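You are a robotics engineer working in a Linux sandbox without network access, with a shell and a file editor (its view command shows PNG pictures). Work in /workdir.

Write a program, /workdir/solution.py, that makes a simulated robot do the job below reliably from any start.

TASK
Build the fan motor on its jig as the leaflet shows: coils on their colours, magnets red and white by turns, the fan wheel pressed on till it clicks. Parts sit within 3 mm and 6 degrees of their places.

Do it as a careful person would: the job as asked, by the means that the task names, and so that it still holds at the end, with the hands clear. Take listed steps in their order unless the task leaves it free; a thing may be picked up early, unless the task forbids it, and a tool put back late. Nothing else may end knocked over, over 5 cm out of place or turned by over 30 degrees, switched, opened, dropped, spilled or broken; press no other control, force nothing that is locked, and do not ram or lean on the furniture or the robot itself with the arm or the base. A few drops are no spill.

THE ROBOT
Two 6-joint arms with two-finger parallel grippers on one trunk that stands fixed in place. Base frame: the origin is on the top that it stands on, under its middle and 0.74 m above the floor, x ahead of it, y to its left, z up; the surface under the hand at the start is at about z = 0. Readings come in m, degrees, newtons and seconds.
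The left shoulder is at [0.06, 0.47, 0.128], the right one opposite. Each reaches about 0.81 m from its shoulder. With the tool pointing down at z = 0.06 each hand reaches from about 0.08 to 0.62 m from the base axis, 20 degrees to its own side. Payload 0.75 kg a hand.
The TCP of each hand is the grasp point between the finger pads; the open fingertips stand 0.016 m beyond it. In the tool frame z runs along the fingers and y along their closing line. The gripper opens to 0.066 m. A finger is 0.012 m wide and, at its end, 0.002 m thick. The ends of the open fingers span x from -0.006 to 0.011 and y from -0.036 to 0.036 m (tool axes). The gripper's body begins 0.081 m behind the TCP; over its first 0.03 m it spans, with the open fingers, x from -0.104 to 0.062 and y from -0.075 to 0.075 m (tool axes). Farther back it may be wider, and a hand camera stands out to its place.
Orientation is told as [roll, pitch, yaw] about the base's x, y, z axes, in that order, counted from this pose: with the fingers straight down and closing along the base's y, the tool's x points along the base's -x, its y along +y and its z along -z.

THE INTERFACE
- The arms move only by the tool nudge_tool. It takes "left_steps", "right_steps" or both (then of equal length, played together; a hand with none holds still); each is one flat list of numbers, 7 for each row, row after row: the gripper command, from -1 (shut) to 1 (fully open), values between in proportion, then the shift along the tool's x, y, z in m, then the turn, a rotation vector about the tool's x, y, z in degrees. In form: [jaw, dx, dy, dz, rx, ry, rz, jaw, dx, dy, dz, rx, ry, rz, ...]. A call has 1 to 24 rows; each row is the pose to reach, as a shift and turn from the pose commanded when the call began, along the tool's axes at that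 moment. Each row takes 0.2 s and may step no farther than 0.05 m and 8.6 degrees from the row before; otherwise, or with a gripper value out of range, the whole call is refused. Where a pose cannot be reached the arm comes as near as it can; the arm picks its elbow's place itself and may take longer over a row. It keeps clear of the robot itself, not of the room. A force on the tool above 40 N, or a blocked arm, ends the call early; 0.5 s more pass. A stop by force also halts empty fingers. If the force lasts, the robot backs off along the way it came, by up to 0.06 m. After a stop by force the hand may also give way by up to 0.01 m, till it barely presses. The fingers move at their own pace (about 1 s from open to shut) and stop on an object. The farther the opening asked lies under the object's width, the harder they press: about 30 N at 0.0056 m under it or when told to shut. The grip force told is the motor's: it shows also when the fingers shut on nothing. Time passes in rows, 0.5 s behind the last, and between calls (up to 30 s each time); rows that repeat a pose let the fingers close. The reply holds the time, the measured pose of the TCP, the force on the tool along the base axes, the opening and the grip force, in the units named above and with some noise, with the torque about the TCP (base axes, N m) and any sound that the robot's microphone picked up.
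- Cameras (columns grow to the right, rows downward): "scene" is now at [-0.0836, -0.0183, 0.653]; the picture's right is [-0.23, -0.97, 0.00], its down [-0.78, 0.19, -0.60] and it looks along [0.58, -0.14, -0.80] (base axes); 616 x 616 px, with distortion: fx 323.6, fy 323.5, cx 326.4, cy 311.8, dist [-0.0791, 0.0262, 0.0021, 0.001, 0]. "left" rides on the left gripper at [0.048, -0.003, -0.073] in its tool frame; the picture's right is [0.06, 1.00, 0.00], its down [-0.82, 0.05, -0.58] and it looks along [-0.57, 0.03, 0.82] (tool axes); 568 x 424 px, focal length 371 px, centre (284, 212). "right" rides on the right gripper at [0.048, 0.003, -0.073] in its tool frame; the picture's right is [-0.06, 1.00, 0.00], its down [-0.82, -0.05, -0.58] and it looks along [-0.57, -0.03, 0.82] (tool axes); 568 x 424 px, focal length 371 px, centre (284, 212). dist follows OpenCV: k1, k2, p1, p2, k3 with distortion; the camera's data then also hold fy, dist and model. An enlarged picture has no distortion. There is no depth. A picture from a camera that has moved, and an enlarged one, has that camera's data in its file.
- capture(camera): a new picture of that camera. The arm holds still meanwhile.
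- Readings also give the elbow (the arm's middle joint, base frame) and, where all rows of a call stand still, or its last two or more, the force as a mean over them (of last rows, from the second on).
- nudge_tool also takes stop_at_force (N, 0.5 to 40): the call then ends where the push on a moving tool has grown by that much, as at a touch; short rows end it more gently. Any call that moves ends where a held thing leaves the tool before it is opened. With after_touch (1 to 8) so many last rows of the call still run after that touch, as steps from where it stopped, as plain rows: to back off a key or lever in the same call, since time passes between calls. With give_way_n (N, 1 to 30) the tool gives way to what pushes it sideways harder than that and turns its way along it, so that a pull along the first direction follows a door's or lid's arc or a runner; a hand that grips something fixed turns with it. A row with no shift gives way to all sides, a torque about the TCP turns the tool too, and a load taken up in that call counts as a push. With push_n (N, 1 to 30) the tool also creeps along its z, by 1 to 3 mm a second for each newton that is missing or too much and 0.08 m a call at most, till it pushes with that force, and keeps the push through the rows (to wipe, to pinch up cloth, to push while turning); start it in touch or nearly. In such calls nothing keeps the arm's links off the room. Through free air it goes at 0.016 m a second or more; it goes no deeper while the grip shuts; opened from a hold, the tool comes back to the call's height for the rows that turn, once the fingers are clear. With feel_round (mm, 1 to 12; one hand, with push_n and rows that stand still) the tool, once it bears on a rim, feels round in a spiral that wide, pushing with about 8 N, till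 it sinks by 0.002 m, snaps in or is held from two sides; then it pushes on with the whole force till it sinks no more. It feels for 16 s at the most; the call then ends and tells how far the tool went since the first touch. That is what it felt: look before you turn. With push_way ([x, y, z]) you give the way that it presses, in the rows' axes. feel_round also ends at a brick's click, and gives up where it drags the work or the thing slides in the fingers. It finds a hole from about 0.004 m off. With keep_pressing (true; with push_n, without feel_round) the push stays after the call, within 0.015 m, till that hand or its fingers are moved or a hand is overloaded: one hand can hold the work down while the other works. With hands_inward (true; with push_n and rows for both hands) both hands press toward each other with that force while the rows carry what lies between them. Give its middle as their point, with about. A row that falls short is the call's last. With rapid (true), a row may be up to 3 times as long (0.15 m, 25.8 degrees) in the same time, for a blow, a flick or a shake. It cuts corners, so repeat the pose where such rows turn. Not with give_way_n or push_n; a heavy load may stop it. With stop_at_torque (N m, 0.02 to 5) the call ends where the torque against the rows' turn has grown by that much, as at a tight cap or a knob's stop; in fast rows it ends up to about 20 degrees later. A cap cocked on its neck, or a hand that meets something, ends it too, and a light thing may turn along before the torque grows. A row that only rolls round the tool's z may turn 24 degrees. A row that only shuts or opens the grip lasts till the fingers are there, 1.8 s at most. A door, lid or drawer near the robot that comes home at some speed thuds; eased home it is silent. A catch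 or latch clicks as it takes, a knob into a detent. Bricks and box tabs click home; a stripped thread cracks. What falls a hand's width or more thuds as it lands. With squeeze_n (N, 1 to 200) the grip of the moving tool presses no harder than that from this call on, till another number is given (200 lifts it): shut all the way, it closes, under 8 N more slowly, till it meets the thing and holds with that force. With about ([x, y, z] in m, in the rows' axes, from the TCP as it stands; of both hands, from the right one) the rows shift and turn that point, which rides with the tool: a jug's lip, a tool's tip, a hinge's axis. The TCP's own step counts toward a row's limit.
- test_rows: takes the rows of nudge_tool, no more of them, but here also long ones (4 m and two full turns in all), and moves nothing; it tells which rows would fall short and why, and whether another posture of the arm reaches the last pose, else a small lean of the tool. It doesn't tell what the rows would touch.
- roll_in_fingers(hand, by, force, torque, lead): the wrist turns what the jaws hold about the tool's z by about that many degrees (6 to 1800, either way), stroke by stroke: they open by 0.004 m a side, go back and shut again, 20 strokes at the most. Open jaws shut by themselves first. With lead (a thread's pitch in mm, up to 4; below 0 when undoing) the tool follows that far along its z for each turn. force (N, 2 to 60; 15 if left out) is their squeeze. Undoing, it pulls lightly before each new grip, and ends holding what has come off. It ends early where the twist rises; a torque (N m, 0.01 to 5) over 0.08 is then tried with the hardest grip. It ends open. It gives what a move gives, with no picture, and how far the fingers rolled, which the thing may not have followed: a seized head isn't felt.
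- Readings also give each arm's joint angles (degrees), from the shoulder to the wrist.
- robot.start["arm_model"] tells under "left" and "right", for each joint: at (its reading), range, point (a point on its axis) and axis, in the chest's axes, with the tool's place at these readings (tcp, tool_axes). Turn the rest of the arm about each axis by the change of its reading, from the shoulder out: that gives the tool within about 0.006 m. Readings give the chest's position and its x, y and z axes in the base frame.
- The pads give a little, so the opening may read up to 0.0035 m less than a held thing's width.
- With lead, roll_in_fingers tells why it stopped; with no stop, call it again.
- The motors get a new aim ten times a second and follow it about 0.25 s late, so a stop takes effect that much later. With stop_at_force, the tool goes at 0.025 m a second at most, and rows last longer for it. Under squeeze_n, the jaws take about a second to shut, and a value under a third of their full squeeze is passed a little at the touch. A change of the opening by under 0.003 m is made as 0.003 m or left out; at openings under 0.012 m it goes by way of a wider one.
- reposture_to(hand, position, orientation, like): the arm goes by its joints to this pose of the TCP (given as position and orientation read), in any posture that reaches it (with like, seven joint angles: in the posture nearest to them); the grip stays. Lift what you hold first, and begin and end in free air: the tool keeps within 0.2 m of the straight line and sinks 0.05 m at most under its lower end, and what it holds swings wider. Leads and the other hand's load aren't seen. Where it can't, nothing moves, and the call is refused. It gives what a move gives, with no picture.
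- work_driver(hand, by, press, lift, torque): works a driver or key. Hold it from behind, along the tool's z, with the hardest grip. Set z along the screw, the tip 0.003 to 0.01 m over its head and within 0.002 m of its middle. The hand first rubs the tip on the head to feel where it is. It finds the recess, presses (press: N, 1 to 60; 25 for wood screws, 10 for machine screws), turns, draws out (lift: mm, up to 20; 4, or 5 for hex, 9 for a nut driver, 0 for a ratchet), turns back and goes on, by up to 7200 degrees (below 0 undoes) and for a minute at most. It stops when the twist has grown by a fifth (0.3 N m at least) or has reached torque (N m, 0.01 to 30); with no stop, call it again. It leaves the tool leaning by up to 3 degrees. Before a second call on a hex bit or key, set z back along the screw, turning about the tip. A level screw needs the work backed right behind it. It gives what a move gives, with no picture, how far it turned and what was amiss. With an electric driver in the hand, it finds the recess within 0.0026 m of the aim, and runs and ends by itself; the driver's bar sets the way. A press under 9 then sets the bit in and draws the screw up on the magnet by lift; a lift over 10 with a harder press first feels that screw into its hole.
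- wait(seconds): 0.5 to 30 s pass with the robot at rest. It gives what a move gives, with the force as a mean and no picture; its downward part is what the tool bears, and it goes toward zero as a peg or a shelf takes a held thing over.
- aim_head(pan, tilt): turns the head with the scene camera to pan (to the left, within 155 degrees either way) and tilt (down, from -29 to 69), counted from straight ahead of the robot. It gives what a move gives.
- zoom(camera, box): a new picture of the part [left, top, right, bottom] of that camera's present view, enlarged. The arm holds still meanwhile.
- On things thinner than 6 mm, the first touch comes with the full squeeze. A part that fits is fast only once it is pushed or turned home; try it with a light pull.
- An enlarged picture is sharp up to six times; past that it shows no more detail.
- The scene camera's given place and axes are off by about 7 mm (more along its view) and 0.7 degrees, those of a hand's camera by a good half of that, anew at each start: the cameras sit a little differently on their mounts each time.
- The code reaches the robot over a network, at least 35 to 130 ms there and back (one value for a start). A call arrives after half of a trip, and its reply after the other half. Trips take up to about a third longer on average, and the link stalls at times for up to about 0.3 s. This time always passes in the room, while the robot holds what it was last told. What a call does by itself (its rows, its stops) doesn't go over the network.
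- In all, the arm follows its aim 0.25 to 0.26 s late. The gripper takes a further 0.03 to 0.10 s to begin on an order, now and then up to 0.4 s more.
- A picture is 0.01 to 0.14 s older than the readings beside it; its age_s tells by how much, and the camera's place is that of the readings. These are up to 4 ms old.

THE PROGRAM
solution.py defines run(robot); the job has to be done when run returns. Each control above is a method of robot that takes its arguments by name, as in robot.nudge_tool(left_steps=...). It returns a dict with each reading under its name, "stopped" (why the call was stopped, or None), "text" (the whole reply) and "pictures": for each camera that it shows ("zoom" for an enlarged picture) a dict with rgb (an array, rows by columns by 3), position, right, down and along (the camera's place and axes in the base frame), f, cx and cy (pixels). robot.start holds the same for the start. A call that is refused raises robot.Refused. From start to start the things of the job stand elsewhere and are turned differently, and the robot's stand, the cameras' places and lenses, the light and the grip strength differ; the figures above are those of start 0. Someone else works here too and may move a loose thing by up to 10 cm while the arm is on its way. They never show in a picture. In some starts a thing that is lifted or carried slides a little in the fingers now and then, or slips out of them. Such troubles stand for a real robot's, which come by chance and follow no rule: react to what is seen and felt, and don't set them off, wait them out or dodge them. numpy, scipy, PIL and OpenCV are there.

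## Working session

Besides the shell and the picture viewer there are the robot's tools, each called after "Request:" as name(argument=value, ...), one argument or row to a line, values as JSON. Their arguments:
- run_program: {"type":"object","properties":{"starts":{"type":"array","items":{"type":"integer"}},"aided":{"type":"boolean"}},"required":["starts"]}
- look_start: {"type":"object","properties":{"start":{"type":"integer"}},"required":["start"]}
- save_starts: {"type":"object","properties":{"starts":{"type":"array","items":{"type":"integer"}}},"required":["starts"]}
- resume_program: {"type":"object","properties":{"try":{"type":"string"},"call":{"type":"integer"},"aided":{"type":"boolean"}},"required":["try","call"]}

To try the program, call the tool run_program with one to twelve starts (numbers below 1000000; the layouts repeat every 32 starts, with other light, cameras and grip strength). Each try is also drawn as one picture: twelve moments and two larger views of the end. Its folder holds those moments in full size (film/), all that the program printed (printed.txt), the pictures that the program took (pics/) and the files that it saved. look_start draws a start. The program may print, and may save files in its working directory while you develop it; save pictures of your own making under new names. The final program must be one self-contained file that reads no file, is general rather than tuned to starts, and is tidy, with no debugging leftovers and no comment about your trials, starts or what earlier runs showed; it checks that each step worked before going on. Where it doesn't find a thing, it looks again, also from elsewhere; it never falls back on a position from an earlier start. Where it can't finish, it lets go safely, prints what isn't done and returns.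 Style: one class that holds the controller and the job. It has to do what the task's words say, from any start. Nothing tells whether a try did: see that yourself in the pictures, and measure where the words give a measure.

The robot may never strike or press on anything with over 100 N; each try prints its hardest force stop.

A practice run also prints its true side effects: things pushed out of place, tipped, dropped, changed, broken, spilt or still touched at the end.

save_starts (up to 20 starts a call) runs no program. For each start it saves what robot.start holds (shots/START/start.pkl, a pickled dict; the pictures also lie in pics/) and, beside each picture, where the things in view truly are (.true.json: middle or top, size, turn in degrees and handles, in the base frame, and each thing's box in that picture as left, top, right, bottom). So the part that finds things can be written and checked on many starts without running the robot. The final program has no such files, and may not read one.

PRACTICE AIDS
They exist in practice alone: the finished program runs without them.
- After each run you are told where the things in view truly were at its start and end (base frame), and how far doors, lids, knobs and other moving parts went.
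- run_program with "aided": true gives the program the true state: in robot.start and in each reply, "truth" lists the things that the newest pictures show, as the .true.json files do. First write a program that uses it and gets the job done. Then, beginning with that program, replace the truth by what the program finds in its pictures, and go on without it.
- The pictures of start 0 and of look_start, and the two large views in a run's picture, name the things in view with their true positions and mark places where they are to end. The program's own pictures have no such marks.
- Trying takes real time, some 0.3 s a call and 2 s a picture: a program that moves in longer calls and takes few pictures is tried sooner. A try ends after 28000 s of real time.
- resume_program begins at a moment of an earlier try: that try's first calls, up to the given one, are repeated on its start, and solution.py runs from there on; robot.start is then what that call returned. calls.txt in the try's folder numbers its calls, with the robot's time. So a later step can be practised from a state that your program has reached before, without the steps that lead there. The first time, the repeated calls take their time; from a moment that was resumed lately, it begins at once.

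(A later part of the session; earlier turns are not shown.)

```bash
cd /workdir; cat src/a_geometry.py src/b_vision.py
```

```text
"""Builds the fan motor on its jig, step by step as the leaflet shows.

Every part is found by fitting a model of its edges to the camera pictures. The same fits
calibrate each arm as it works, and a friction model lets the soft joints settle on a pose.
Lengths are in metres, angles in degrees, poses are 4 x 4 matrices in the base frame.
"""
import re
from types import SimpleNamespace as NS

import cv2
import numpy as np
from numpy.linalg import inv, norm
from scipy.linalg import block_diag
from scipy.spatial.transform import Rotation

# ---------------------------------------------------------------- geometry

UP = np.array([0.0, 0.0, 1.0])
FINGERS_DOWN = np.diag([-1.0, 1.0, -1.0])


def rot_x(angle):
    c, s = np.cos(np.radians(angle)), np.sin(np.radians(angle))
    return np.array([[1, 0, 0], [0, c, -s], [0, s, c]])


def rot_y(angle):
    c, s = np.cos(np.radians(angle)), np.sin(np.radians(angle))
    return np.array([[c, 0, s], [0, 1, 0], [-s, 0, c]])


def rot_z(angle):
    c, s = np.cos(np.radians(angle)), np.sin(np.radians(angle))
    return np.array([[c, -s, 0], [s, c, 0], [0, 0, 1]])


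def pose(place=(0, 0, 0), axes=np.eye(3)):
    T = np.eye(4)
    T[:3, :3], T[:3, 3] = axes, place
    return T


def upright(x, y, z=0.0, yaw=0.0):
    return pose((x, y, z), rot_z(yaw))


def shifted(T, by):
    return pose(T[:3, 3] + by, T[:3, :3])


def apply(T, points):
    return np.asarray(points, float) @ T[:3, :3].T + T[:3, 3]


def difference(A, B):
    """Shift and rotation vector (radians) that take pose B to pose A."""
    return np.r_[A[:3, 3] - B[:3, 3], Rotation.from_matrix(A[:3, :3] @ B[:3, :3].T).as_rotvec()]


def changed(T, step):
    """The inverse of difference()."""
    return pose(T[:3, 3] + step[:3], Rotation.from_rotvec(step[3:]).as_matrix() @ T[:3, :3])


def direction(angle):
    return rot_z(angle)[:, 0]


def bearing_of(vector):
    return np.degrees(np.arctan2(vector[1], vector[0]))


def yaw_of(T):
    return bearing_of(T[:3, 0])


def tilt_of(T):
    return np.degrees(np.arccos(np.clip(T[2, 2], -1, 1)))


def wrapped(angle, period=360.0):
    return (angle + period / 2) % period - period / 2


def apart(A, B):
    """Level distance between two poses."""
    return norm(A[:2, 3] - B[:2, 3])


def tool_axes(heading, lean):
    """Fingers down, the camera looking along the heading, the fingertips leaning that way."""
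    return rot_z(heading) @ rot_y(-lean) @ FINGERS_DOWN


# ---------------------------------------------------------------- the arms

SHOULDER = {"left": np.array([0.06, 0.47, 0.128]), "right": np.array([0.06, -0.47, 0.128])}
UPPER_ARM, ELBOW_OFFSET, FOREARM, HAND = 0.30585, 11.227, 0.3, 0.19974
MAX_GAP = 0.066
TIP = np.array([0.0042, 0.0, 0.016])      # between the fingertips, in the tool frame
SAG = np.array([0, -1.5, -2.7, -2.0, -2.0, 0])      # degrees of command per unit of load()
FRICTION = np.array([0.27, 0.72, 0.45, 0.05, 0.05, 0.25])       # degrees of command that it takes up
DEAD_ZONE = np.array([0.04, 0.08, 0.1, 0.05, 0.05, 0.1])
COMPLIANCE = np.array([0.5, 0.153, 0.275, 0.2, 0.2, 0])     # degrees for each N m
PICK_ROOM, RELEASE_ROOM = 0.012, 0.005      # by how much the fingers stand wider than the part
# An arm's calibration: joint offsets, flex of two joints, base shift, tool shift and turn.
CALIBRATION_SIGMA = np.r_[1.2, 0.8, 1.0, 3.0, 2.5, 2.5, 1.0, 1.5,
                          0.012, 0.012, 0.003, [0.0008] * 3, [0.25] * 3]


def forward(side, q):
    """Tool pose at the joint angles: waist, shoulder, elbow, roll, pitch, twist."""
    waist = rot_z(q[0])
    forearm = waist @ rot_y(q[1] + q[2] - 90)
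    axes = forearm @ rot_x(q[3]) @ rot_y(q[4]) @ rot_x(q[5]) @ rot_y(90)
    elbow = SHOULDER[side] + UPPER_ARM * waist @ rot_y(q[1] + ELBOW_OFFSET)[:, 2]
    return pose(elbow + FOREARM * forearm[:, 0] + HAND * axes[:, 2], axes)


def inverse(side, T):
    """Joint angles for a tool pose; beyond its reach the arm is stretched toward it."""
    wrist = T[:3, 3] - HAND * T[:3, 2] - SHOULDER[side]
    cos = (wrist @ wrist - UPPER_ARM ** 2 - FOREARM ** 2) / (2 * UPPER_ARM * FOREARM)
    bend = np.arccos(np.clip(cos, -1, 1))
    slant = np.arctan2(norm(wrist[:2]), wrist[2]) - np.arctan2(
        FOREARM * np.sin(bend), UPPER_ARM + FOREARM * np.cos(bend))
    q = [bearing_of(wrist), np.degrees(slant) - ELBOW_OFFSET, np.degrees(bend) + ELBOW_OFFSET]
    M = (rot_z(q[0]) @ rot_y(q[1] + q[2] - 90)).T @ T[:3, :3] @ rot_y(-90)
    return np.r_[q, np.degrees([np.arctan2(M[1, 0], -M[2, 0]), np.arccos(np.clip(M[0, 0], -1, 1)),
                                np.arctan2(M[0, 1], M[0, 2])])]


def load(q):
    """Gravity's torque on each joint, in kg m."""
    forearm = rot_y(q[1] + q[2] - 90)
    rolled = forearm @ rot_x(q[3])
    hand = np.cross(0.07 * (rolled @ rot_y(q[4]))[:, 0], -UP)
    elbow = 1.05 * FOREARM * forearm[0, 0] + hand[1]
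    shoulder = elbow + 1.9 * UPPER_ARM * np.sin(np.radians(q[1] + ELBOW_OFFSET))
    return np.array([0, shoulder, elbow, hand @ forearm[:, 0], hand @ rolled[:, 1], 0])


def joint_errors(calibration, q):
    return calibration[:6] + np.r_[0, calibration[6:8], 0, 0, 0] * load(q)


def tool_error(calibration):
    return changed(np.eye(4), np.r_[calibration[11:14], np.radians(calibration[14:])])


def true_pose(side, calibration, q):
    """Where the tool really is when the joints read q."""
    T = forward(side, q + joint_errors(calibration, q)) @ tool_error(calibration)
    return shifted(T, calibration[8:11])


def joints_for(side, calibration, T):
    """The inverse of true_pose()."""
    q = inverse(side, shifted(T, -calibration[8:11]) @ inv(tool_error(calibration)))
    return q - joint_errors(calibration, q - calibration[:6])


def command_for(side, q, extra=0):
    """The pose to command so that the joints come to rest at q."""
    return forward(side, q + SAG * load(q) + extra)


def give(side, q, force):
    """The turn of each joint's command that makes the fingertips press with this force."""
    tip = apply(forward(side, q), TIP)
    levers = [(apply(forward(side, q + 0.01 * joint), TIP) - tip) / np.radians(0.01) for joint in np.eye(6)]
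    return COMPLIANCE * (np.array(levers) @ force)


# ---------------------------------------------------------------- seeing

# How the colour changes on crossing an edge inward; "any" takes every change.
CUES = {"red": (1, -.5, -.5), "yellow": (.5, .5, -1), "blue": (-.5, -.5, 1),
        "green": (-.5, 1, -.5), "orange": (1, 0, -1), "white": (.33, .33, .33),
        "dark": (-.33, -.33, -.33), "red on green": (.7, -.7, 0),
        "yellow on green": (.7, 0, -.7), "blue on green": (0, -.7, .7), "any": (0, 0, 0)}
HUES = {"red": 0, "orange": 18, "yellow": 46, "green": 140, "blue": 220}
# An edge point: its place, its tangent, the way inward, its cue, its weight, and whether it
# shows only on the side near the camera (1), only on the far side (-1) or all round (0).
PLACE, TANGENT, INWARD, CUE, WEIGHT, SIDE = slice(0, 3), slice(3, 6), slice(6, 9), slice(9, 12), 12, 13
FAINT = 2.0     # an edge of this many grey levels a pixel counts half
SIZE_DOUBT = 0.00015    # how far an outline may seem to lie from where it is


def circle(radius, z, cue, count, at=(0, 0), side=0, weight=1.0):
    out = np.array([direction(360 * (k + 0.5) / count) for k in range(count)])
    return np.c_[radius * out + (at[0], at[1], z), np.cross(UP, out), -out,
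                 np.tile(CUES[cue] + (weight, side), (count, 1))]


def line(start, end, inward, cue, count, side=0, weight=1.0):
    span = np.subtract(end, start)
    return np.c_[start + np.linspace(0.08, 0.92, count)[:, None] * span,
                 np.tile(np.r_[span / norm(span), inward, CUES[cue], weight, side], (count, 1))]


def rectangle(half_x, half_y, z, cue, count, side=0):
    corners = np.array([(1, -1, 1), (1, 1, 1), (-1, 1, 1), (-1, -1, 1)]) * (half_x, half_y, z)
    return np.vstack([line(corners[k], corners[(k + 1) % 4], -direction(90 * k), cue, count, side)
                      for k in range(4)])


def camera_pose(picture):
    u, _, vt = np.linalg.svd(np.transpose([picture["right"], picture["down"], picture["along"]]))
    return pose(picture["position"], u @ vt)


def view_of(picture):
    image = cv2.GaussianBlur(np.asarray(picture["rgb"], np.float32), (0, 0), 0.7)
    clear = np.zeros(image.shape[:2], np.uint8)
    clear[3:-3, 3:-3] = 1
    return NS(T=camera_pose(picture), image=image, clear=clear, f=picture["f"],
              centre=np.array([picture["cx"], picture["cy"]]) - 0.5)


def project(view, points):
    seen = apply(inv(view.T), points)
    return view.centre + view.f * seen[..., :2] / np.maximum(seen[..., 2:], 1e-3)


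def sample(image, pixels, blend=cv2.INTER_LINEAR):
    return cv2.remap(image, np.asarray(pixels, np.float32), None, blend)


def in_picture(view, points):
    return sample(view.clear, project(view, points)[None], cv2.INTER_NEAREST)[0] > 0


def hidden(points, eye, solids):
    """Which points lie behind one of the upright cylinders (x, y, radius, bottom, top)."""
    result, ray = np.zeros(len(points), bool), eye - points + 1e-9
    for x, y, radius, bottom, top in solids:
        ends = np.sort((np.array([bottom, top]) - points[:, 2:]) / ray[:, 2:]).clip(0, 1)
        start = points[:, :2] - (x, y)
        nearest = (-(start * ray[:, :2]).sum(1) / (ray[:, :2] ** 2).sum(1)).clip(*ends.T)
        result |= (np.diff(ends)[:, 0] > 1e-4) & (
            norm(start + nearest[:, None] * ray[:, :2], axis=1) < radius)
    return result


def exposed(view, model, T, others=()):
    """The edges that face the camera and that neither the thing itself nor others hide."""
    edges, eye = model.edges, view.T[:3, 3]
    ray = apply(inv(T), eye) - edges[:, PLACE]
    near = -(ray * edges[:, INWARD]).sum(1) / norm(ray, axis=1)
    keep = (edges[:, SIDE] == 0) | (edges[:, SIDE] * near > 0.03)
    for thing in [NS(T=T, model=model), *others]:
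        local = inv(thing.T)
        keep &= ~hidden(apply(local @ T, edges[:, PLACE]), apply(local, eye), thing.model.solids)
    return edges[keep]


def find_edges(view, edges, T, reach):
    """Looks across each edge, within reach pixels: the pixel found, the normal, the strength."""
    pixels = project(view, apply(T, edges[:, PLACE]))
    along, inward = (project(view, apply(T, edges[:, PLACE] + 1e-4 * edges[:, way])) - pixels
                     for way in (TANGENT, INWARD))
    along /= norm(along, axis=1, keepdims=True) + 1e-12
    normal = along[:, ::-1] * (-1, 1)
    normal *= np.where((inward * normal).sum(1) < 0, -1, 1)[:, None]
    steps = np.arange(-reach - 1.5, reach + 1.6, 0.5)
    across = pixels[:, None] + steps[:, None] * normal[:, None]
    profile = sum(sample(view.image, across + k * along[:, None]) for k in (-1.5, 0, 1.5)) / 3
    slope, steps = (profile[:, 4:] - profile[:, :-4]) / 2, steps[3:-3]
    slope = np.where(edges[:, CUE].any(1)[:, None], (slope * edges[:, None, CUE]).sum(2),
                     norm(slope, axis=2) / 3 ** 0.5)
    before, here, after = slope[:, :-2], slope[:, 1:-1], slope[:, 2:]
    peaks = ((here >= before) & (here > after)) * here.clip(0)
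    best = np.arange(len(edges)), (peaks * np.exp(-0.8 * (steps / reach) ** 2)).argmax(1)
    bend = np.minimum(before - 2 * here + after, -1e-6)
    offset = (steps + (0.25 * (before - after) / bend).clip(-0.5, 0.5))[best]
    return pixels + offset[:, None] * normal, normal, peaks[best] ** 2 / (peaks[best] ** 2 + FAINT ** 2)


def spread(level, height, tilt, turn):
    """Covariance of a pose from its standard deviations."""
    return np.diag(np.r_[level, level, height, np.radians([tilt, tilt, turn])] ** 2)


def fit(view, model, start, expected, covariance, others=(), reaches=(8, 5, 3, 2)):
    """The pose that lays the model's edges on the picture's, and the share of them that match.

    The size is fitted too, because glare and blur let a small part seem larger or smaller.
    """
    T, size = start, 0.0
    prior = block_diag(inv(covariance), (model.radius / SIZE_DOUBT) ** 2)
    for reach in reaches:
        edges = exposed(view, model, T, others)
        edges = edges[in_picture(view, apply(T, edges[:, PLACE]))] if len(edges) else edges
        if len(edges) < 12:
            return NS(T=expected, covariance=covariance, score=0.0, count=0.0)
        swell = edges[:, PLACE] * (1, 1, 0)
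        found, normal, strength = find_edges(view, edges, T @ np.diag([1 + size, 1 + size, 1, 1]), reach)
        strength *= edges[:, WEIGHT]
        for tolerance in np.maximum(0.5, reach / np.array([2, 4, 8, 16])):
            points = apply(T, edges[:, PLACE] + size * swell)
            seen = apply(inv(view.T), points)
            miss = ((found - project(view, points)) * normal).sum(1)
            slope = np.c_[normal, -(normal * seen[:, :2]).sum(1) / seen[:, 2]]
            slope = (slope * view.f / seen[:, 2:]) @ view.T[:3, :3].T
            slope = np.c_[slope, np.cross(points - T[:3, 3], slope), (slope * (swell @ T[:3, :3].T)).sum(1)]
            weight = strength / (1 + (miss / tolerance) ** 2) / max(1, reach / 3)
            information = prior + slope.T @ (slope * weight[:, None])
            pull = slope.T @ (weight * miss) - prior @ np.r_[difference(T, expected), size]
            step = np.linalg.solve(information, pull)
            T, size = changed(T, step[:6]), size + step[6]
    count = strength[abs(miss) < 1].sum()
    return NS(T=T, covariance=inv(information)[:6, :6], score=count / edges[:, WEIGHT].sum(), count=count)


def search(view, model, T, span, cell, turns=(0,), others=(), count=1):
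    """The best poses of a model within a level span round T, seen as from straight above."""
    z = apply(T, (0, 0, model.level))[2]
    half, margin = round(span / cell), round((model.radius + 0.03) / cell)
    steps = cell * np.arange(-half - margin, half + margin + 1)
    pixels = project(view, np.dstack(np.broadcast_arrays(T[0, 3] + steps, T[1, 3] + steps[:, None], z)))
    flat = cv2.GaussianBlur(sample(view.image, pixels), (0, 0), 1.0)
    slope = (cv2.Sobel(flat, -1, 1, 0) + 1j * cv2.Sobel(flat, -1, 0, 1)) / (8 * FAINT)
    slope *= cv2.erode(sample(view.clear, pixels, cv2.INTER_NEAREST), np.ones((5, 5)))[..., None]
    fields = {}
    for cue in map(tuple, np.unique(model.edges[:, CUE], axis=0)):
        field = slope @ np.float32(cue) if any(cue) else (slope ** 2).mean(2)
        fields[cue] = field / (abs(field) + 1)
    size, eye = 2 * half + 1, view.T[:3, 3]
    scores = np.zeros((len(turns), size, size), np.float32)
    for score, turn in zip(scores, turns):
        turned = T @ upright(0, 0, yaw=turn)
        edges = exposed(view, model, turned, others)
        ray = apply(turned, edges[:, PLACE]) - eye
        spots = (eye + ray * (z - eye[2]) / ray[:, 2:] - T[:3, 3])[:, :2] / cell + margin
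        for (i, j), edge in zip(np.round(spots).astype(int).clip(0, 2 * margin), edges):
            way = complex(*(turned[:2, :3] @ edge[INWARD]) * (1, -1)) ** (1 if edge[CUE].any() else 2)
            score += (fields[tuple(edge[CUE])][j:j + size, i:i + size] * way).real * float(edge[WEIGHT])
        score /= max(edges[:, WEIGHT].sum(), 1)
    best, found = scores.max(0), []
    for _ in range(count):
        j, i = np.unravel_index(best.argmax(), best.shape)
        turned = T @ upright(0, 0, yaw=turns[scores[:, j, i].argmax()])
        found.append(NS(T=shifted(turned, cell * np.array([i - half, j - half, 0])), score=best[j, i]))
        cv2.circle(best, (int(i), int(j)), round(1.5 * model.radius / cell), -1, -1)
    return found


def has_colour(view, model, T):
    """Whether the picture shows the model's colour where it should."""
    points = apply(T, model.patch)
    points = points[in_picture(view, points)]
    if not len(points):
        return False
    rgb = np.median(sample(view.image, project(view, points)[None])[0], axis=0)
    hue, saturation, _ = cv2.cvtColor(np.float32([[rgb / 255]]), cv2.COLOR_RGB2HSV)[0, 0]
    if model.colour == "grey":
        return saturation < 0.35
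    return saturation > 0.25 and model.colour == min(HUES, key=lambda name: abs(wrapped(HUES[name] - hue)))


def lock(view, model, expected, covariance, span, others=(), turns=(0,)):
    """The best fit near an expected pose, tried from several heights and tilts."""
    distance = norm(view.T[:3, 3] - expected[:3, 3])
    cell = max(2 * distance / view.f, model.radius / 50)
    draws = np.random.default_rng(0).multivariate_normal(np.zeros(6), covariance, 8)
    draws[0], draws[:, :2] = 0, 0
    best = NS(T=expected, score=0.0, count=0.0, rank=-1.0)
    for draw in draws:
        for hit in search(view, model, changed(expected, draw), span, cell, turns, others, 2 if model.small else 1):
            result = fit(view, model, hit.T, expected, covariance, others,
                         (6, 4, 3, 2) if model.small else (14, 10, 7, 5, 3, 2))
            result.rank = result.score - 3 * apart(result.T, expected)
            if model.small and span > 0.01 and not has_colour(view, model, result.T):
                continue
            best = max(best, result, key=lambda candidate: candidate.rank)
        if best.score > 0.75:
            break
    return best


def recognise(view, kinds, middle, span):
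    """The things of these kinds that stand on the bench within a level span round the middle."""
    found = []
    for kind in set(kinds):
        model = MODELS[kind]
        turns = (-4, 0, 4) if kind == "jig" else np.arange(0, model.period or 1, 8 if model.period == 360 else 4)
        for hit in search(view, model, upright(*middle), span, 0.001 if model.small else 0.0025, turns,
                          count=8 if model.small else 1):
            if hit.score > 0.25:
                result = fit(view, model, hit.T, hit.T, spread(0.005, 0.004, 1, 5), reaches=(6, 4, 3, 2))
                if result.score > 0.55 and has_colour(view, model, result.T):
                    found.append(NS(kind=kind, model=model, step=None, merit=result.score + hit.score,
                                    T=upright(*hit.T[:2, 3], 0, yaw_of(result.T))))
    return found


def distinct(found, known):
    """The best of the found things that overlap neither each other nor a known thing."""
    kept = []
    for thing in sorted(found, key=lambda thing: (thing.model.small, -thing.merit)):
        if all(apart(thing.T, other.T) > 0.75 * (thing.model.radius + other.model.radius) for other in known + kept):
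            kept.append(thing)
    return kept
```

```bash
cd /workdir; cat src/c_parts.py src/d_motion.py
```

```text
# ---------------------------------------------------------------- the parts

PEGS = [0.038 * direction(180 + 40 * k) for k in range(9)]
PEG_COLOURS = ["red", "yellow", "blue"] * 3
POCKETS = [0.038 * direction(30 + 60 * k) for k in range(6)]
POCKET_COLOURS = ["red", "white"] * 3
PINS = [(-0.047, -0.047), (-0.047, 0.047)]
JIG_TOP, BOARD_TOP, BOSS_TOP = 0.012, 0.005, 0.023


def part_model(edges, solids, radius, level, colour, patch, grip=(0, 0), period=0):
    """A part standing on z = 0.

    level: the height of its plainest edges; patch: (radius, height) of a ring in its colour;
    grip: (width, height) for the fingertips; period: the turn after which it looks the same.
    """
    edges = np.vstack(edges)
    return NS(edges=edges, solids=solids, radius=radius, height=edges[:, 2].max(), level=level,
              colour=colour, patch=circle(*patch, "any", 24)[:, PLACE], width=grip[0], grip=grip[1],
              period=period, small=radius < 0.02)


def coil(colour):
    return part_model(
        [circle(0.0104, 0.0156, colour, 48, side=-1), circle(0.0104, 0.0148, colour, 48, side=1, weight=0.5),
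         circle(0.0049, 0.0158, "dark", 24), circle(0.0104, 0.0004, colour, 48, side=1)],
        [(0, 0, 0.0098, 0.0008, 0.0145)], 0.0104, 0.016, colour, (0.0078, 0.016), (0.0208, 0.007))


def magnet(colour):
    return part_model(
        [circle(0.01, 0.014, colour, 32, side=-1), circle(0.01, 0.014, "any", 48),
         circle(0.01, 0.00145, colour.replace("white", "any"), 48, side=1)],
        [(0, 0, 0.0095, 0.002, 0.0135)], 0.01, 0.014, colour.replace("white", "grey"),
        (0.0082, 0.014), (0.02, 0.0075))


def bearing():
    return part_model(
        [circle(0.00973, 0.012, "dark", 48), circle(0.00577, 0.012, "white", 32),
         circle(0.00473, 0.012, "dark", 24), circle(0.011, 0.0114, "any", 48, weight=0.5),
         circle(0.011, 0.0004, "any", 48, side=1, weight=0.5)],
        [(0, 0, 0.0105, 0.001, 0.011)], 0.011, 0.012, "grey", (0.0078, 0.012), (0.022, 0.006))


def board():
    edges = [rectangle(0.056, 0.056, BOARD_TOP, "green", 24, -1), rectangle(0.056, 0.056, 0, "green", 24, 1),
             circle(0.0079, 0.0218, "any", 24, weight=0.5), circle(0.003, 0.0345, "any", 12, weight=0.5)]
    edges += [circle(0.00355, BOARD_TOP, "dark", 16, hole) for hole in PINS]
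    for peg, colour in zip(PEGS, PEG_COLOURS):
        edges += [circle(0.0075, 0.0051, colour + " on green", 24, peg),
                  circle(0.0033, 0.0204, "any", 12, peg, weight=0.5)]
    solids = [(x, y, 0.0048, BOARD_TOP, 0.0194) for x, y, _ in PEGS]
    solids += [(0, 0, 0.0078, BOARD_TOP, 0.0208), (0, 0, 0.0042, BOARD_TOP, 0.0335),
               (0.045, 0.045, 0.011, BOARD_TOP, 0.013), (0, 0, 0.055, 0.0005, 0.0045)]
    return part_model(edges, solids, 0.076, BOARD_TOP, "green", (0.02, BOARD_TOP), (0.0158, 0.010), 360)


def rotor():
    edges = [circle(0.052, 0.007, "white", 72, side=-1), circle(0.052, 0.007, "any", 72, side=1, weight=0.5),
             circle(0.0137, 0.0274, "any", 32), circle(0.015, 0.0258, "any", 32, side=1, weight=0.5)]
    edges += [circle(0.01054, 0.007, "dark", 24, pocket) for pocket in POCKETS]
    return part_model(edges, [(0, 0, 0.0148, 0.007, 0.0252), (0, 0, 0.0515, 0, 0.0065)],
                      0.052, 0.007, "grey", (0.022, 0.007), (0.03, 0.015), 60)


def fan():
    edges = [circle(0.052, 0.0021, "orange", 72, side=-1), circle(0.052, 0.001, "orange", 72, side=1),
             circle(0.0165, 0.025, "any", 48)]
    for angle in range(-5, 355, 40):
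        root, tip = 0.0356 * direction(angle - 15) + 0.0145 * UP, 0.05 * direction(angle) + 0.0145 * UP
        across = np.cross(UP, tip - root) / norm(tip - root)
        edges += [line(root - 0.001 * way, tip - 0.001 * way, way, "white", 4, weight=0.5)
                  for way in (across, -across)]
    return part_model(edges, [(0, 0, 0.0183, 0.002, 0.023), (0, 0, 0.0515, 0.0013, 0.0018)],
                      0.052, 0.002, "orange", (0.012, 0.025), (0.037, 0.013), 40)


def jig():
    foot = rectangle(0.068, 0.085, 0, "dark", 50, 1)
    unlettered = (foot[:, 0] > -0.067) | (abs(foot[:, 1]) > 0.04)
    edges = [rectangle(0.068, 0.085, 0.0104, "dark", 50, -1), foot[unlettered]]
    for screw in ((x, y) for x in (-0.059, 0.059) for y in (-0.076, 0.076)):
        edges += [circle(0.0039, 0.0128, "white", 16, screw), circle(0.00175, 0.0128, "dark", 8, screw)]
    edges += [circle(0.0016, 0.0225, "any", 8, pin) for pin in PINS]
    solids = [(x, y, 0.003, JIG_TOP, 0.02) for x, y in PINS] + [(0, 0, 0.066, 0.001, 0.01)]
    solids += [(x, y, 0.028, 0.001, 0.01) for x in (-0.039, 0.039) for y in (-0.056, 0.056)]
    return part_model(edges, solids, 0.109, JIG_TOP, "grey", (0.03, JIG_TOP), period=360)


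MODELS = {"jig": jig(), "stator board": board(), "rotor disc": rotor(), "fan wheel": fan(),
          "red coil": coil("red"), "yellow coil": coil("yellow"), "blue coil": coil("blue"),
          "red magnet": magnet("red"), "white magnet": magnet("white"), "bearing": bearing()}

# The leaflet's steps: the part, what it goes on, its seat there, and how deep it slides in.
STEPS = [NS(kind="stator board", base="jig", seat=upright(0, 0, JIG_TOP), depth=0.0115)]
STEPS += [NS(kind=f"{colour} coil", base="stator board", seat=pose(peg + BOARD_TOP * UP), depth=0.0154)
          for colour in ("red", "yellow", "blue") for peg, ring in zip(PEGS, PEG_COLOURS) if ring == colour]
STEPS += [NS(kind="bearing", base="stator board", seat=upright(0, 0, BOSS_TOP), depth=0.0115),
          NS(kind="rotor disc", base="stator board", seat=upright(0, 0, BOSS_TOP), depth=0.012)]
STEPS += [NS(kind=f"{colour} magnet", base="rotor disc", seat=pose(pocket + 0.003 * UP), depth=0.004)
          for colour in ("red", "white") for pocket, wanted in zip(POCKETS, POCKET_COLOURS) if wanted == colour]
STEPS += [NS(kind="fan wheel", base="rotor disc", seat=upright(0, 0, 0.019), depth=0.0085)]
# Where a part is tried, one after the other, as long as it meets the rim of its place.
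TRIES = [radius * direction(angle) for radius, angles in
         ((0, (0, 0)), (0.0014, (0, 180, 90, 270)), (0.0026, (45, 225, 135, 315))) for angle in angles]


# ---------------------------------------------------------------- the hand

# Cuts through a finger, in the tool frame: z, least and greatest x, inner and outer face.
FINGER = np.array([(0.0170, -0.0002, 0.0095, 0.0000, 0.0019), (-0.0120, -0.0108, 0.0155, 0.0029, 0.0142),
                   (-0.0300, -0.0174, 0.0192, 0.0047, 0.0218), (-0.0600, -0.0290, 0.0255, 0.0078, 0.0345)])
BODY = np.array([(x, sign * y, z) for x, y in ((-0.104, 0), (-0.104, 0.03), (-0.04, 0.075), (0.03, 0.075),
                                               (0.062, 0.03), (0.062, 0))
                 for sign in (-1, 1) for z in (-0.081, -0.14)])
# The robot's own parts, as upright cylinders: x, y, radius, top.
ROBOT = np.array([(0, 0, 0.06, 0.02), (0, 0, 0.035, 1.0)] + [
    (x, y, radius, top) for x, y, _ in SHOULDER.values()
    for radius, top in ((0.105, 0.012), (0.08, 0.3))])


def finger_points(gap, sign, heights):
    """Points round one finger at these places along the tool's z."""
    points = []
    for z in heights:
        least, greatest, inner, outer = (np.interp(-z, -FINGER[:, 0], FINGER[:, k]) for k in range(1, 5))
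        points += [(x, sign * (gap / 2 + y), z) for x in np.linspace(least, greatest, 4) for y in (inner, outer)]
    return np.array(points)


def hand_points(gap):
    heights = (0.017, 0.013, 0.009, 0.004, -0.002, -0.012, -0.03, -0.06)
    return np.vstack([BODY, finger_points(gap, -1, heights), finger_points(gap, 1, heights)])


def fingers(gap):
    """The fingers' outline as the hand camera sees it."""
    edges = []
    for sign in (-1, 1):
        near, far, back, outer, flank = np.array(
            [(0.00946, 0.00004, 0.01728), (-0.00017, -0.00017, 0.01679), (-0.0174, 0.00471, -0.03),
             (0.00946, 0.00189, 0.01728), (0.01549, 0.01419, -0.012)]) * (1, sign, 1) + (0, sign * gap / 2, 0)
        edges += [line(near, far, (0, sign, 0), "dark", 12), line(far, back, (0, sign, 0), "dark", 20),
                  line(outer, flank, (-1, 0, 0), "dark", 20)]
    return NS(edges=np.vstack(edges), solids=[], radius=0.05, level=0.017, colour=None, small=False)


def clearance(points, cylinders):
    """The least distance from the points to upright cylinders (x, y, radius, top)."""
    beside = norm(points[:, None, :2] - cylinders[:, :2], axis=2) - cylinders[:, 2]
    return np.maximum(beside, points[:, 2:] - cylinders[:, 3]).min()


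def grip_pose(model, T, heading, lean):
    """The tool pose that has the fingertips at the part's grip."""
    axes = tool_axes(heading, lean)
    return pose(apply(T, model.grip * UP) - axes @ TIP, axes)


class FanMotorBuilder:
    """The controller of both arms and the job that they do."""

    def __init__(self, robot):
        self.robot = robot
        self.arms = [NS(side=side, calibration=np.zeros(17), covariance=np.diag(CALIBRATION_SIGMA ** 2),
                        bias=np.zeros(6), opening=MAX_GAP, held=None, parked=False) for side in SHOULDER]
        self.loose = []     # the parts on the bench
        self.built = []     # the jig and the parts on it
        self.failed_grips = []
        self.clicked = False
        self.take_readings(robot.start)
        for arm in self.arms:
            arm.command = forward(arm.side, arm.q)
            arm.given_mount = inv(arm.command) @ camera_pose(robot.start["pictures"][arm.side])
            arm.mount = arm.given_mount

    # ------------------------------------------------------------ moving

    def take_readings(self, reply):
        for arm in self.arms:
            turn = Rotation.from_euler("xyz", reply[f"{arm.side}_orientation"], degrees=True)
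            arm.q = inverse(arm.side, pose(reply[f"{arm.side}_position"], turn.as_matrix() @ FINGERS_DOWN))
            arm.gap = reply[f"{arm.side}_finger_gap"]
            arm.joints = reply[f"{arm.side}_joint angles"]
        self.clicked |= bool(re.search("heard:.*(snap|click)", reply.get("text", "")))
        return reply

    @staticmethod
    def tool(arm):
        return true_pose(arm.side, arm.calibration, arm.q)

    def reposture(self, arm, command):
        """Goes to a pose given outright, after which the commanded pose is known again."""
        angles = Rotation.from_matrix(command[:3, :3] @ FINGERS_DOWN).as_euler("xyz", degrees=True)
        self.take_readings(self.robot.reposture_to(hand=arm.side, position=command[:3, 3].tolist(),
                                                   orientation=angles.tolist(), like=list(arm.joints)))
        arm.command = command

    def draw_back(self, arm):
        """Lifts the hand clear after trouble, when the commanded pose may not be what was sent."""
        q = joints_for(arm.side, arm.calibration, shifted(self.tool(arm), 0.03 * UP))
        try:
            self.reposture(arm, command_for(arm.side, q, FRICTION * np.sign(q - arm.q)))
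        except self.robot.Refused:
            self.reposture(arm, self.rest_pose(arm))

    @staticmethod
    def rows(arm, commands):
        steps = [difference(inv(arm.command) @ command, np.eye(4)) for command in commands]
        rows = [np.r_[2 * arm.opening / MAX_GAP - 1, step[:3], np.degrees(step[3:])] for step in steps]
        return {f"{arm.side}_steps": np.ravel(rows).tolist()}

    def in_reach(self, arm, path):
        """Asks the robot whether it would go through these true poses."""
        joints = [joints_for(arm.side, arm.calibration, T) for T in path]
        commands = [self.rest_pose(arm)] + [command_for(arm.side, q, arm.bias) for q in joints]
        return "fall short" not in self.robot.test_rows(**self.rows(arm, commands))["text"]

    def send(self, arm, commands, **options):
        """Plays commanded poses as rows, split up where they step too far."""
        poses, last = [], arm.command
        for command in commands:
            step = difference(command, last)
            count = int(max(norm(step[:3]) / 0.048, np.degrees(norm(step[3:])) / 8.3)) + 1
            poses += [changed(last, step * (k + 1) / count) for k in range(count)]
            last = command
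        for first in range(0, len(poses), 24):
            chunk = poses[first:first + 24]
            reply = self.take_readings(self.robot.nudge_tool(**self.rows(arm, chunk), **options))
            arm.command, arm.parked = chunk[-1], False
            if reply["stopped"]:
                arm.command = forward(arm.side, arm.q)
                raise RuntimeError(f"the {arm.side} arm was stopped: {reply['stopped']}")
            if "out of reach" in reply["text"]:
                self.reposture(arm, command_for(arm.side, arm.q))
        if arm.held and arm.gap < arm.held.model.width - 0.007:
            raise RuntimeError(f"the {arm.held.kind} slipped out of the {arm.side} hand")
        return reply

    def follow(self, arm, path, free=True):
        """Leads the tool through true poses, commanding ahead by each joint's sag and friction."""
        commands, last, start = [], arm.q, arm.q
        for T in path:
            q = joints_for(arm.side, arm.calibration, T)
            way = np.clip((q - last) / DEAD_ZONE, -1, 1)
            aim = q + SAG * load(q) + arm.bias + FRICTION * way
            commands.append(forward(arm.side, aim))
            last = q
        self.send(arm, commands)
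        if free:
            lag = aim - arm.q - SAG * load(arm.q) - arm.bias
            slid = (abs(way) == 1) & ((arm.q - start) * way > DEAD_ZONE)
            surprise = np.where(slid, lag - FRICTION * way, lag - lag.clip(-FRICTION, FRICTION))
            arm.bias += 0.2 * surprise.clip(-0.6, 0.6)

    def move(self, arm, goal, pace=0.025, free=True):
        """A straight move, by at most pace metres a row."""
        start = self.tool(arm)
        step = difference(goal, start)
        count = int(max(norm(step[:3]) / pace, np.degrees(norm(step[3:])) / 6)) + 1
        self.follow(arm, [changed(start, step * (k + 1) / count) for k in range(count)], free)

    def miss(self, arm, goal):
        """How far the fingertips are from where the goal has them."""
        return apply(self.tool(arm), TIP) - apply(goal, TIP)

    def settle(self, arm, goal, level, height, pace=0.015):
        """Moves to the goal and corrects till the level and the height are within tolerance."""
        for attempt in range(10):
            miss, ease = self.miss(arm, goal), 1 + 0.08 * attempt
            if norm(miss[:2]) < level * ease and abs(miss[2]) < height * ease:
                return
            self.move(arm, goal, pace)
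        if norm(self.miss(arm, goal)) > 0.006:
            raise RuntimeError(f"the {arm.side} hand does not get to its place")

    def safe_height(self, arm):
        """The height at which the fingertips, and what they hold, pass over everything."""
        tops = [thing.T[2, 3] + thing.model.height for thing in self.built]
        return max(tops + [0.035]) + 0.02 + (arm.held.model.grip if arm.held else 0)

    def rise(self, arm, height):
        T = self.tool(arm)
        short = height - apply(T, TIP)[2]
        if short > 0.004:
            self.move(arm, shifted(T, short * UP), 0.015)

    def travel(self, arm, goal):
        """Rises, leads the wrist straight across but not close by the shoulder, and comes down."""
        for other in self.arms:
            if other is not arm:
                self.park(other)
        safe, shoulder = self.safe_height(arm), SHOULDER[arm.side][:2]
        if apart(self.tool(arm), goal) < 0.03 and norm(difference(goal, self.tool(arm))[3:]) < 0.2:
            return self.move(arm, goal)
        self.rise(arm, safe)
        ends = []
        for T in (self.tool(arm), goal):
            wrist, heading = (T[:3, 3] - HAND * T[:3, 2])[:2] - shoulder, bearing_of(np.cross(T[:3, 1], UP))
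            lean = Rotation.from_matrix(rot_z(-heading) @ T[:3, :3] @ FINGERS_DOWN).as_rotvec()
            ends.append(np.r_[wrist, max(apply(T, TIP)[2], safe), wrapped(heading - bearing_of(wrist)), lean])
        nearest = min(norm(ends[0][:2]), norm(ends[1][:2]), 0.3)
        change = ends[1] - ends[0]
        turn = abs(change[3] + wrapped(bearing_of(ends[1]) - bearing_of(ends[0])))
        count = int(max(norm(change[:3]) / 0.03, turn / 6, np.degrees(norm(change[4:])) / 5)) + 1
        path = []
        for k in range(count):
            state = ends[0] + change * (k + 1) / count
            wrist = state[:2] * max(1, nearest / norm(state[:2]))
            axes = rot_z(bearing_of(wrist) + state[3]) @ Rotation.from_rotvec(state[4:]).as_matrix() @ FINGERS_DOWN
            path.append(pose(np.r_[shoulder + wrist + HAND * axes[:2, 2], state[2] - (axes @ TIP)[2]], axes))
        self.follow(arm, path)
        if self.miss(arm, goal)[2] > 0.004:
            self.move(arm, goal)

    @staticmethod
    def rest_pose(arm):
        return pose((0.33, SHOULDER[arm.side][1], 0.24), tool_axes(0, 0))

    def park(self, arm):
        if not arm.parked:
            self.rise(arm, 0.12)
            self.reposture(arm, self.rest_pose(arm))
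            arm.parked = True

    def open_to(self, arm, opening):
        """Sets the fingers while the arm keeps its command; 0 grips."""
        arm.opening = float(min(opening, MAX_GAP))
        self.send(arm, [arm.command])
```

```bash
cd /workdir; cat src/e_look.py src/f_plan.py
```

```text
    # ------------------------------------------------------------ looking

    def look(self, arm):
        """A picture from the hand's camera, placed by the arm's calibration, the fingers masked."""
        view = view_of(self.robot.capture(camera=arm.side)["pictures"][arm.side])
        arm.q = inverse(arm.side, view.T @ inv(arm.given_mount))
        view.T = arm.mount
        for sign in (-1, 1):
            outline = project(view, finger_points(arm.gap, sign, FINGER[:, 0])).round().astype(np.int32)
            cv2.fillConvexPoly(view.clear, cv2.convexHull(outline), 0)
        view.clear = cv2.erode(view.clear, np.ones((9, 9)))
        view.T = self.tool(arm) @ arm.mount
        return view

    def calibrate_camera(self, arm):
        """Finds where the camera truly sits on the hand, from the fingers' outline."""
        sign = np.sign(SHOULDER[arm.side][1])
        for heading in (-50, -90, -20):
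            self.travel(arm, pose((0.25, sign * 0.33, 0.17), tool_axes(sign * heading, -20)))
            found = NS(T=np.eye(4), covariance=spread(0.004, 0.004, 0.4, 0.4))
            for gap, span in ((0.026, 0.012), (0.06, 0.002)):
                self.open_to(arm, gap)
                view = view_of(self.robot.capture(camera=arm.side)["pictures"][arm.side])
                view.T = arm.given_mount
                found = lock(view, fingers(arm.gap), found.T, found.covariance + spread(3e-4, 3e-4, 0, 0), span)
                if found.score < 0.6:
                    break
            else:
                arm.mount = inv(found.T) @ arm.given_mount
                return
        print(f"The {arm.side} camera does not find its fingers; its given place is used.")

    def around(self, arm, thing):
        """What may hide a thing from this arm's camera."""
        others = [other for other in self.built + self.loose if other is not thing and apart(other.T, thing.T) < 0.15]
        if arm.held and arm.held is not thing:
            others.append(NS(model=arm.held.model, T=self.tool(arm) @ arm.in_hand))
        return others

    def locate(self, arm, view, thing, slack, span, turns=(0,)):
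        """Finds a thing, and shares its offset between its own place and the arm's calibration.

        slack is the covariance of the thing's pose. This is one step of a Kalman filter.
        """
        tool, steps = self.tool(arm), np.diag(CALIBRATION_SIGMA * 1e-3)
        lever = np.transpose([difference(tool @ inv(true_pose(arm.side, arm.calibration + step, arm.q)) @ thing.T,
                                         thing.T) / step.sum() for step in steps])
        covariance = arm.covariance + np.diag(0.03 * CALIBRATION_SIGMA) ** 2
        noise = spread(2e-4, 5e-4, 1.5, 1) if thing.model.small else spread(1e-4, 2e-4, 0.15, 0.1)
        total = lever @ covariance @ lever.T + slack + noise
        span += 2.5 * np.sqrt(np.diag(lever @ covariance @ lever.T)[:2].max())
        found = lock(view, thing.model, thing.T, total, span, self.around(arm, thing), turns)
        if found.score < 0.5 or found.count < 25:
            return False
        offset = np.linalg.solve(total, difference(found.T, thing.T))
        gain = covariance @ lever.T @ inv(total)
        arm.calibration = arm.calibration + covariance @ lever.T @ offset
        arm.covariance = covariance - gain @ (total - found.covariance) @ gain.T
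        thing.T = changed(thing.T, slack @ offset)
        view.T = self.tool(arm) @ arm.mount
        return True

    def locate_loose(self, arm, view, part, roughly):
        slack = spread(0.012, 2e-4, 0.1, 6) if roughly else spread(0.001, 2e-4, 0.1, 1)
        turns = range(-18, 19, 3) if roughly and part.model.period else (0,)
        return self.locate(arm, view, part, slack, 0.03 if roughly else 0.004, turns)

    def locate_neighbours(self, view, part):
        """Corrects the places of the small parts that stand round a part."""
        others = [other for other in self.loose if other.model.small and other is not part]
        found = recognise(view, [other.kind for other in others], part.T[:2, 3], part.model.radius + 0.05)
        for seen in distinct(found, self.built + [other for other in self.loose if not other.model.small] + [part]):
            alike = [other for other in others if other.kind == seen.kind and apart(other.T, seen.T) < 0.12]
            if alike:
                known = min(alike, key=lambda other: apart(other.T, seen.T))
                known.T, others = seen.T, [other for other in others if other is not known]

    def locate_built(self, arm, view, thing):
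        slack = {"jig": spread(0, 0, 0, 0), "stator board": spread(2e-4, 1e-4, 0.05, 0.2),
                 "rotor disc": spread(3e-4, 3e-4, 0.3, 6)}[thing.kind]
        turns = range(-12, 13, 3) if thing.kind == "rotor disc" else (0,)
        if not self.locate(arm, view, thing, slack, 0.004, turns):
            return False
        for other in self.built:
            if other.model.small and other.step.base == thing.kind:
                other.T = thing.T @ other.step.seat
        return True

    def locate_held(self, arm, view):
        """Measures how the held part lies in the fingers."""
        tool, model = self.tool(arm), arm.held.model
        found = lock(view, model, tool @ arm.as_gripped, spread(0.002, 0.002, 3, 3), 0.006)
        if found.score < 0.4:
            return False
        arm.in_hand = inv(tool) @ found.T
        return True

    def bench_views(self):
        """Enlarged pictures of the whole bench from the head, with the arms out of the way."""
        for arm in self.arms:
            self.park(arm)
        self.robot.aim_head(pan=0, tilt=62)
        whole = view_of(self.robot.capture(camera="scene")["pictures"]["scene"])
        size = np.array(whole.clear.shape[::-1])
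        for x in (0.14, 0.44):
            for y in (-0.45, -0.15, 0.15, 0.45):
                half = 0.23 * whole.f / apply(inv(whole.T), (x, y, 0))[2]
                middle = project(whole, (x, y, 0)).clip(half, size - half)
                box = np.r_[middle - half, middle + half].tolist()
                yield view_of(self.robot.zoom(camera="scene", box=box)["pictures"]["zoom"]), (x, y)

    def survey(self):
        """Finds the jig and the parts that are still loose; returns the kinds that it misses."""
        wanted = [step.kind for step in self.steps_left()] + ([] if self.built else ["jig"])
        found = [thing for view, middle in self.bench_views() for thing in recognise(view, wanted, middle, 0.2)]
        self.loose = []
        for thing in distinct(found, self.built):
            if thing.kind in wanted:
                wanted.remove(thing.kind)
                (self.built if thing.kind == "jig" else self.loose).append(thing)
        return wanted

    # ------------------------------------------------------------ planning

    def obstacles(self, part):
        """Everything on the bench but the part, as upright cylinders (x, y, radius, top)."""
        cylinders = [(*other.T[:2, 3], other.model.radius + 0.003, other.model.height * (1 if other.model.small else 0.6))
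                     for other in self.loose if other is not part]
        for thing in self.built + self.loose:
            if thing is not part:
                cylinders += [(*apply(thing.T, (x, y, 0))[:2], radius + 0.0005, thing.T[2, 3] + top + 0.001)
                              for x, y, radius, _, top in thing.model.solids]
        return np.array(cylinders)

    def strain(self, arm, T):
        """What a tool pose costs the arm: much near the end of its reach and its joints' limits."""
        q = joints_for(arm.side, arm.calibration, T)
        if not (36 < q[2] < 170 and -80 < q[1] < 66 and abs(q[3]) < 75 and 15 < q[4] < 118 and abs(q[5]) < 160):
            return np.inf
        return (max(0, 62 - q[2]) / 15) ** 2 + (q[3] / 45) ** 2 + (q[5] / 120) ** 2

    def crowding(self, arm, T, points, obstacles, wall):
        """What a tool pose costs in nearness to the things, the robot and the leaflet behind."""
        points = apply(T, points)
        to_things = clearance(points, obstacles)
        to_robot = clearance(points - arm.calibration[8:11], ROBOT)
        to_wall = wall - (points[:, 0] - 0.6 * points[:, 2]).max()
        return ((max(0, 0.004 - to_things) / 0.0012) ** 2 + (max(0, 0.02 - to_robot) / 0.008) ** 2
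                + (max(0, 0.01 - to_wall) / 0.01) ** 2)

    def grips(self, arm, part, T, headings, lean, opening, lifts=(0,)):
        """For each heading, the cost of holding the part at T, and the lift that makes it least."""
        points, obstacles = hand_points(part.model.width + opening), self.obstacles(part)
        wall = max(self.built[0].T[0, 3] + 0.13, T[0, 3] + part.model.radius + 0.02)
        result = np.tile([np.inf, 0], (len(headings), 1))
        for row, heading in zip(result, headings):
            tool = grip_pose(part.model, T, heading, lean)
            strain = max(self.strain(arm, tool), self.strain(arm, shifted(tool, (0.085 - tool[2, 3]) * UP)))
            if strain < np.inf:
                row[:] = min((strain + lift / 0.005 + self.crowding(arm, shifted(tool, lift * UP), points, obstacles, wall),
                              lift) for lift in lifts)
        return result.T

    def ways(self, part, start, goal, depth=0.0):
        """Arms, leans and headings that take a part from start to goal, the cheapest first."""
        headings = np.arange(-180, 180, 10)
        turn = wrapped(yaw_of(goal) - yaw_of(start)) if part.model.period else 0
        fits = (headings[:, None] - headings) % (part.model.period or 10) == 0
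        lifts = np.arange(0, max(depth - 0.005, 0.001), 0.003)
        ways = [NS(cost=np.inf)]
        for lean in (0, 8, -10, 15, -20, 21, 27, -30, 33):
            for arm in self.arms:
                pick, _ = self.grips(arm, part, start, headings, lean, PICK_ROOM)
                if pick.min() + (lean / 18) ** 2 >= ways[0].cost + 2:
                    continue
                place, lift = self.grips(arm, part, goal, headings + turn, lean, RELEASE_ROOM, lifts)
                costs = np.where(fits, pick[:, None] + place + (lean / 18) ** 2, np.inf)
                ways += [NS(cost=costs[i, j], arm=arm, part=part, lean=lean, pick=headings[i],
                            place=headings[j] + turn, lift=lift[j]) for i, j in enumerate(costs.argmin(1))]
                ways.sort(key=lambda way: way.cost)
        return ways

    def plan(self, part, goal, depth=0.0):
        """The cheapest way to the goal that the robot agrees to and that has not failed before."""
        for way in self.ways(part, part.T, goal, depth)[:40]:
            if way.cost == np.inf:
                break
            grip = grip_pose(part.model, part.T, way.pick, way.lean)
            if any(norm(difference(grip, T) * (30, 30, 30, 2, 2, 2)) < 0.5 for T in self.failed_grips):
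                continue
            margin = 0.012 * direction(bearing_of(SHOULDER[way.arm.side] - grip[:3, 3])) - 0.008 * UP
            if self.in_reach(way.arm, [self.viewpoint(way.arm, grip, 0.06), shifted(grip, margin)]):
                return way
        return NS(cost=np.inf, part=part)

    def free_spots(self, part, near):
        """Places on the bench, well apart and with room for the part, the nearest to a point first."""
        things = [(*thing.T[:2, 3], thing.model.radius, 1) for thing in self.built + self.loose if thing is not part]
        cylinders = np.vstack([things, ROBOT + (0, 0, 0.04, 1)])
        grid = np.array([(x, y, 0) for x in np.arange(0.1, 0.45, 0.01) for y in np.arange(-0.4, 0.41, 0.01)])
        room = np.array([clearance(point[None], cylinders) for point in grid]) - part.model.radius
        merit = np.minimum(room, 0.035) - 0.05 * norm(grid[:, :2] - near, axis=1) - (room < 0.003)
        spots = []
        while merit.max() > -0.5 and len(spots) < 5:
            spots.append(grid[merit.argmax(), :2])
            merit[norm(grid[:, :2] - spots[-1], axis=1) < 0.08] = -1
        return spots

    def stopover(self, part, goal, depth):
        """The cheapest place to set a part down and grip it anew on its way to the goal."""
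        options = [NS(cost=np.inf)]
        for spot in self.free_spots(part, (0.2, 0))[:3]:
            for yaw in range(0, part.model.period or 1, 60):
                T = upright(*spot, 0, yaw)
                options.append(NS(T=T, cost=self.ways(part, part.T, T)[0].cost + self.ways(part, T, goal, depth)[0].cost))
        return min(options, key=lambda option: option.cost)
```

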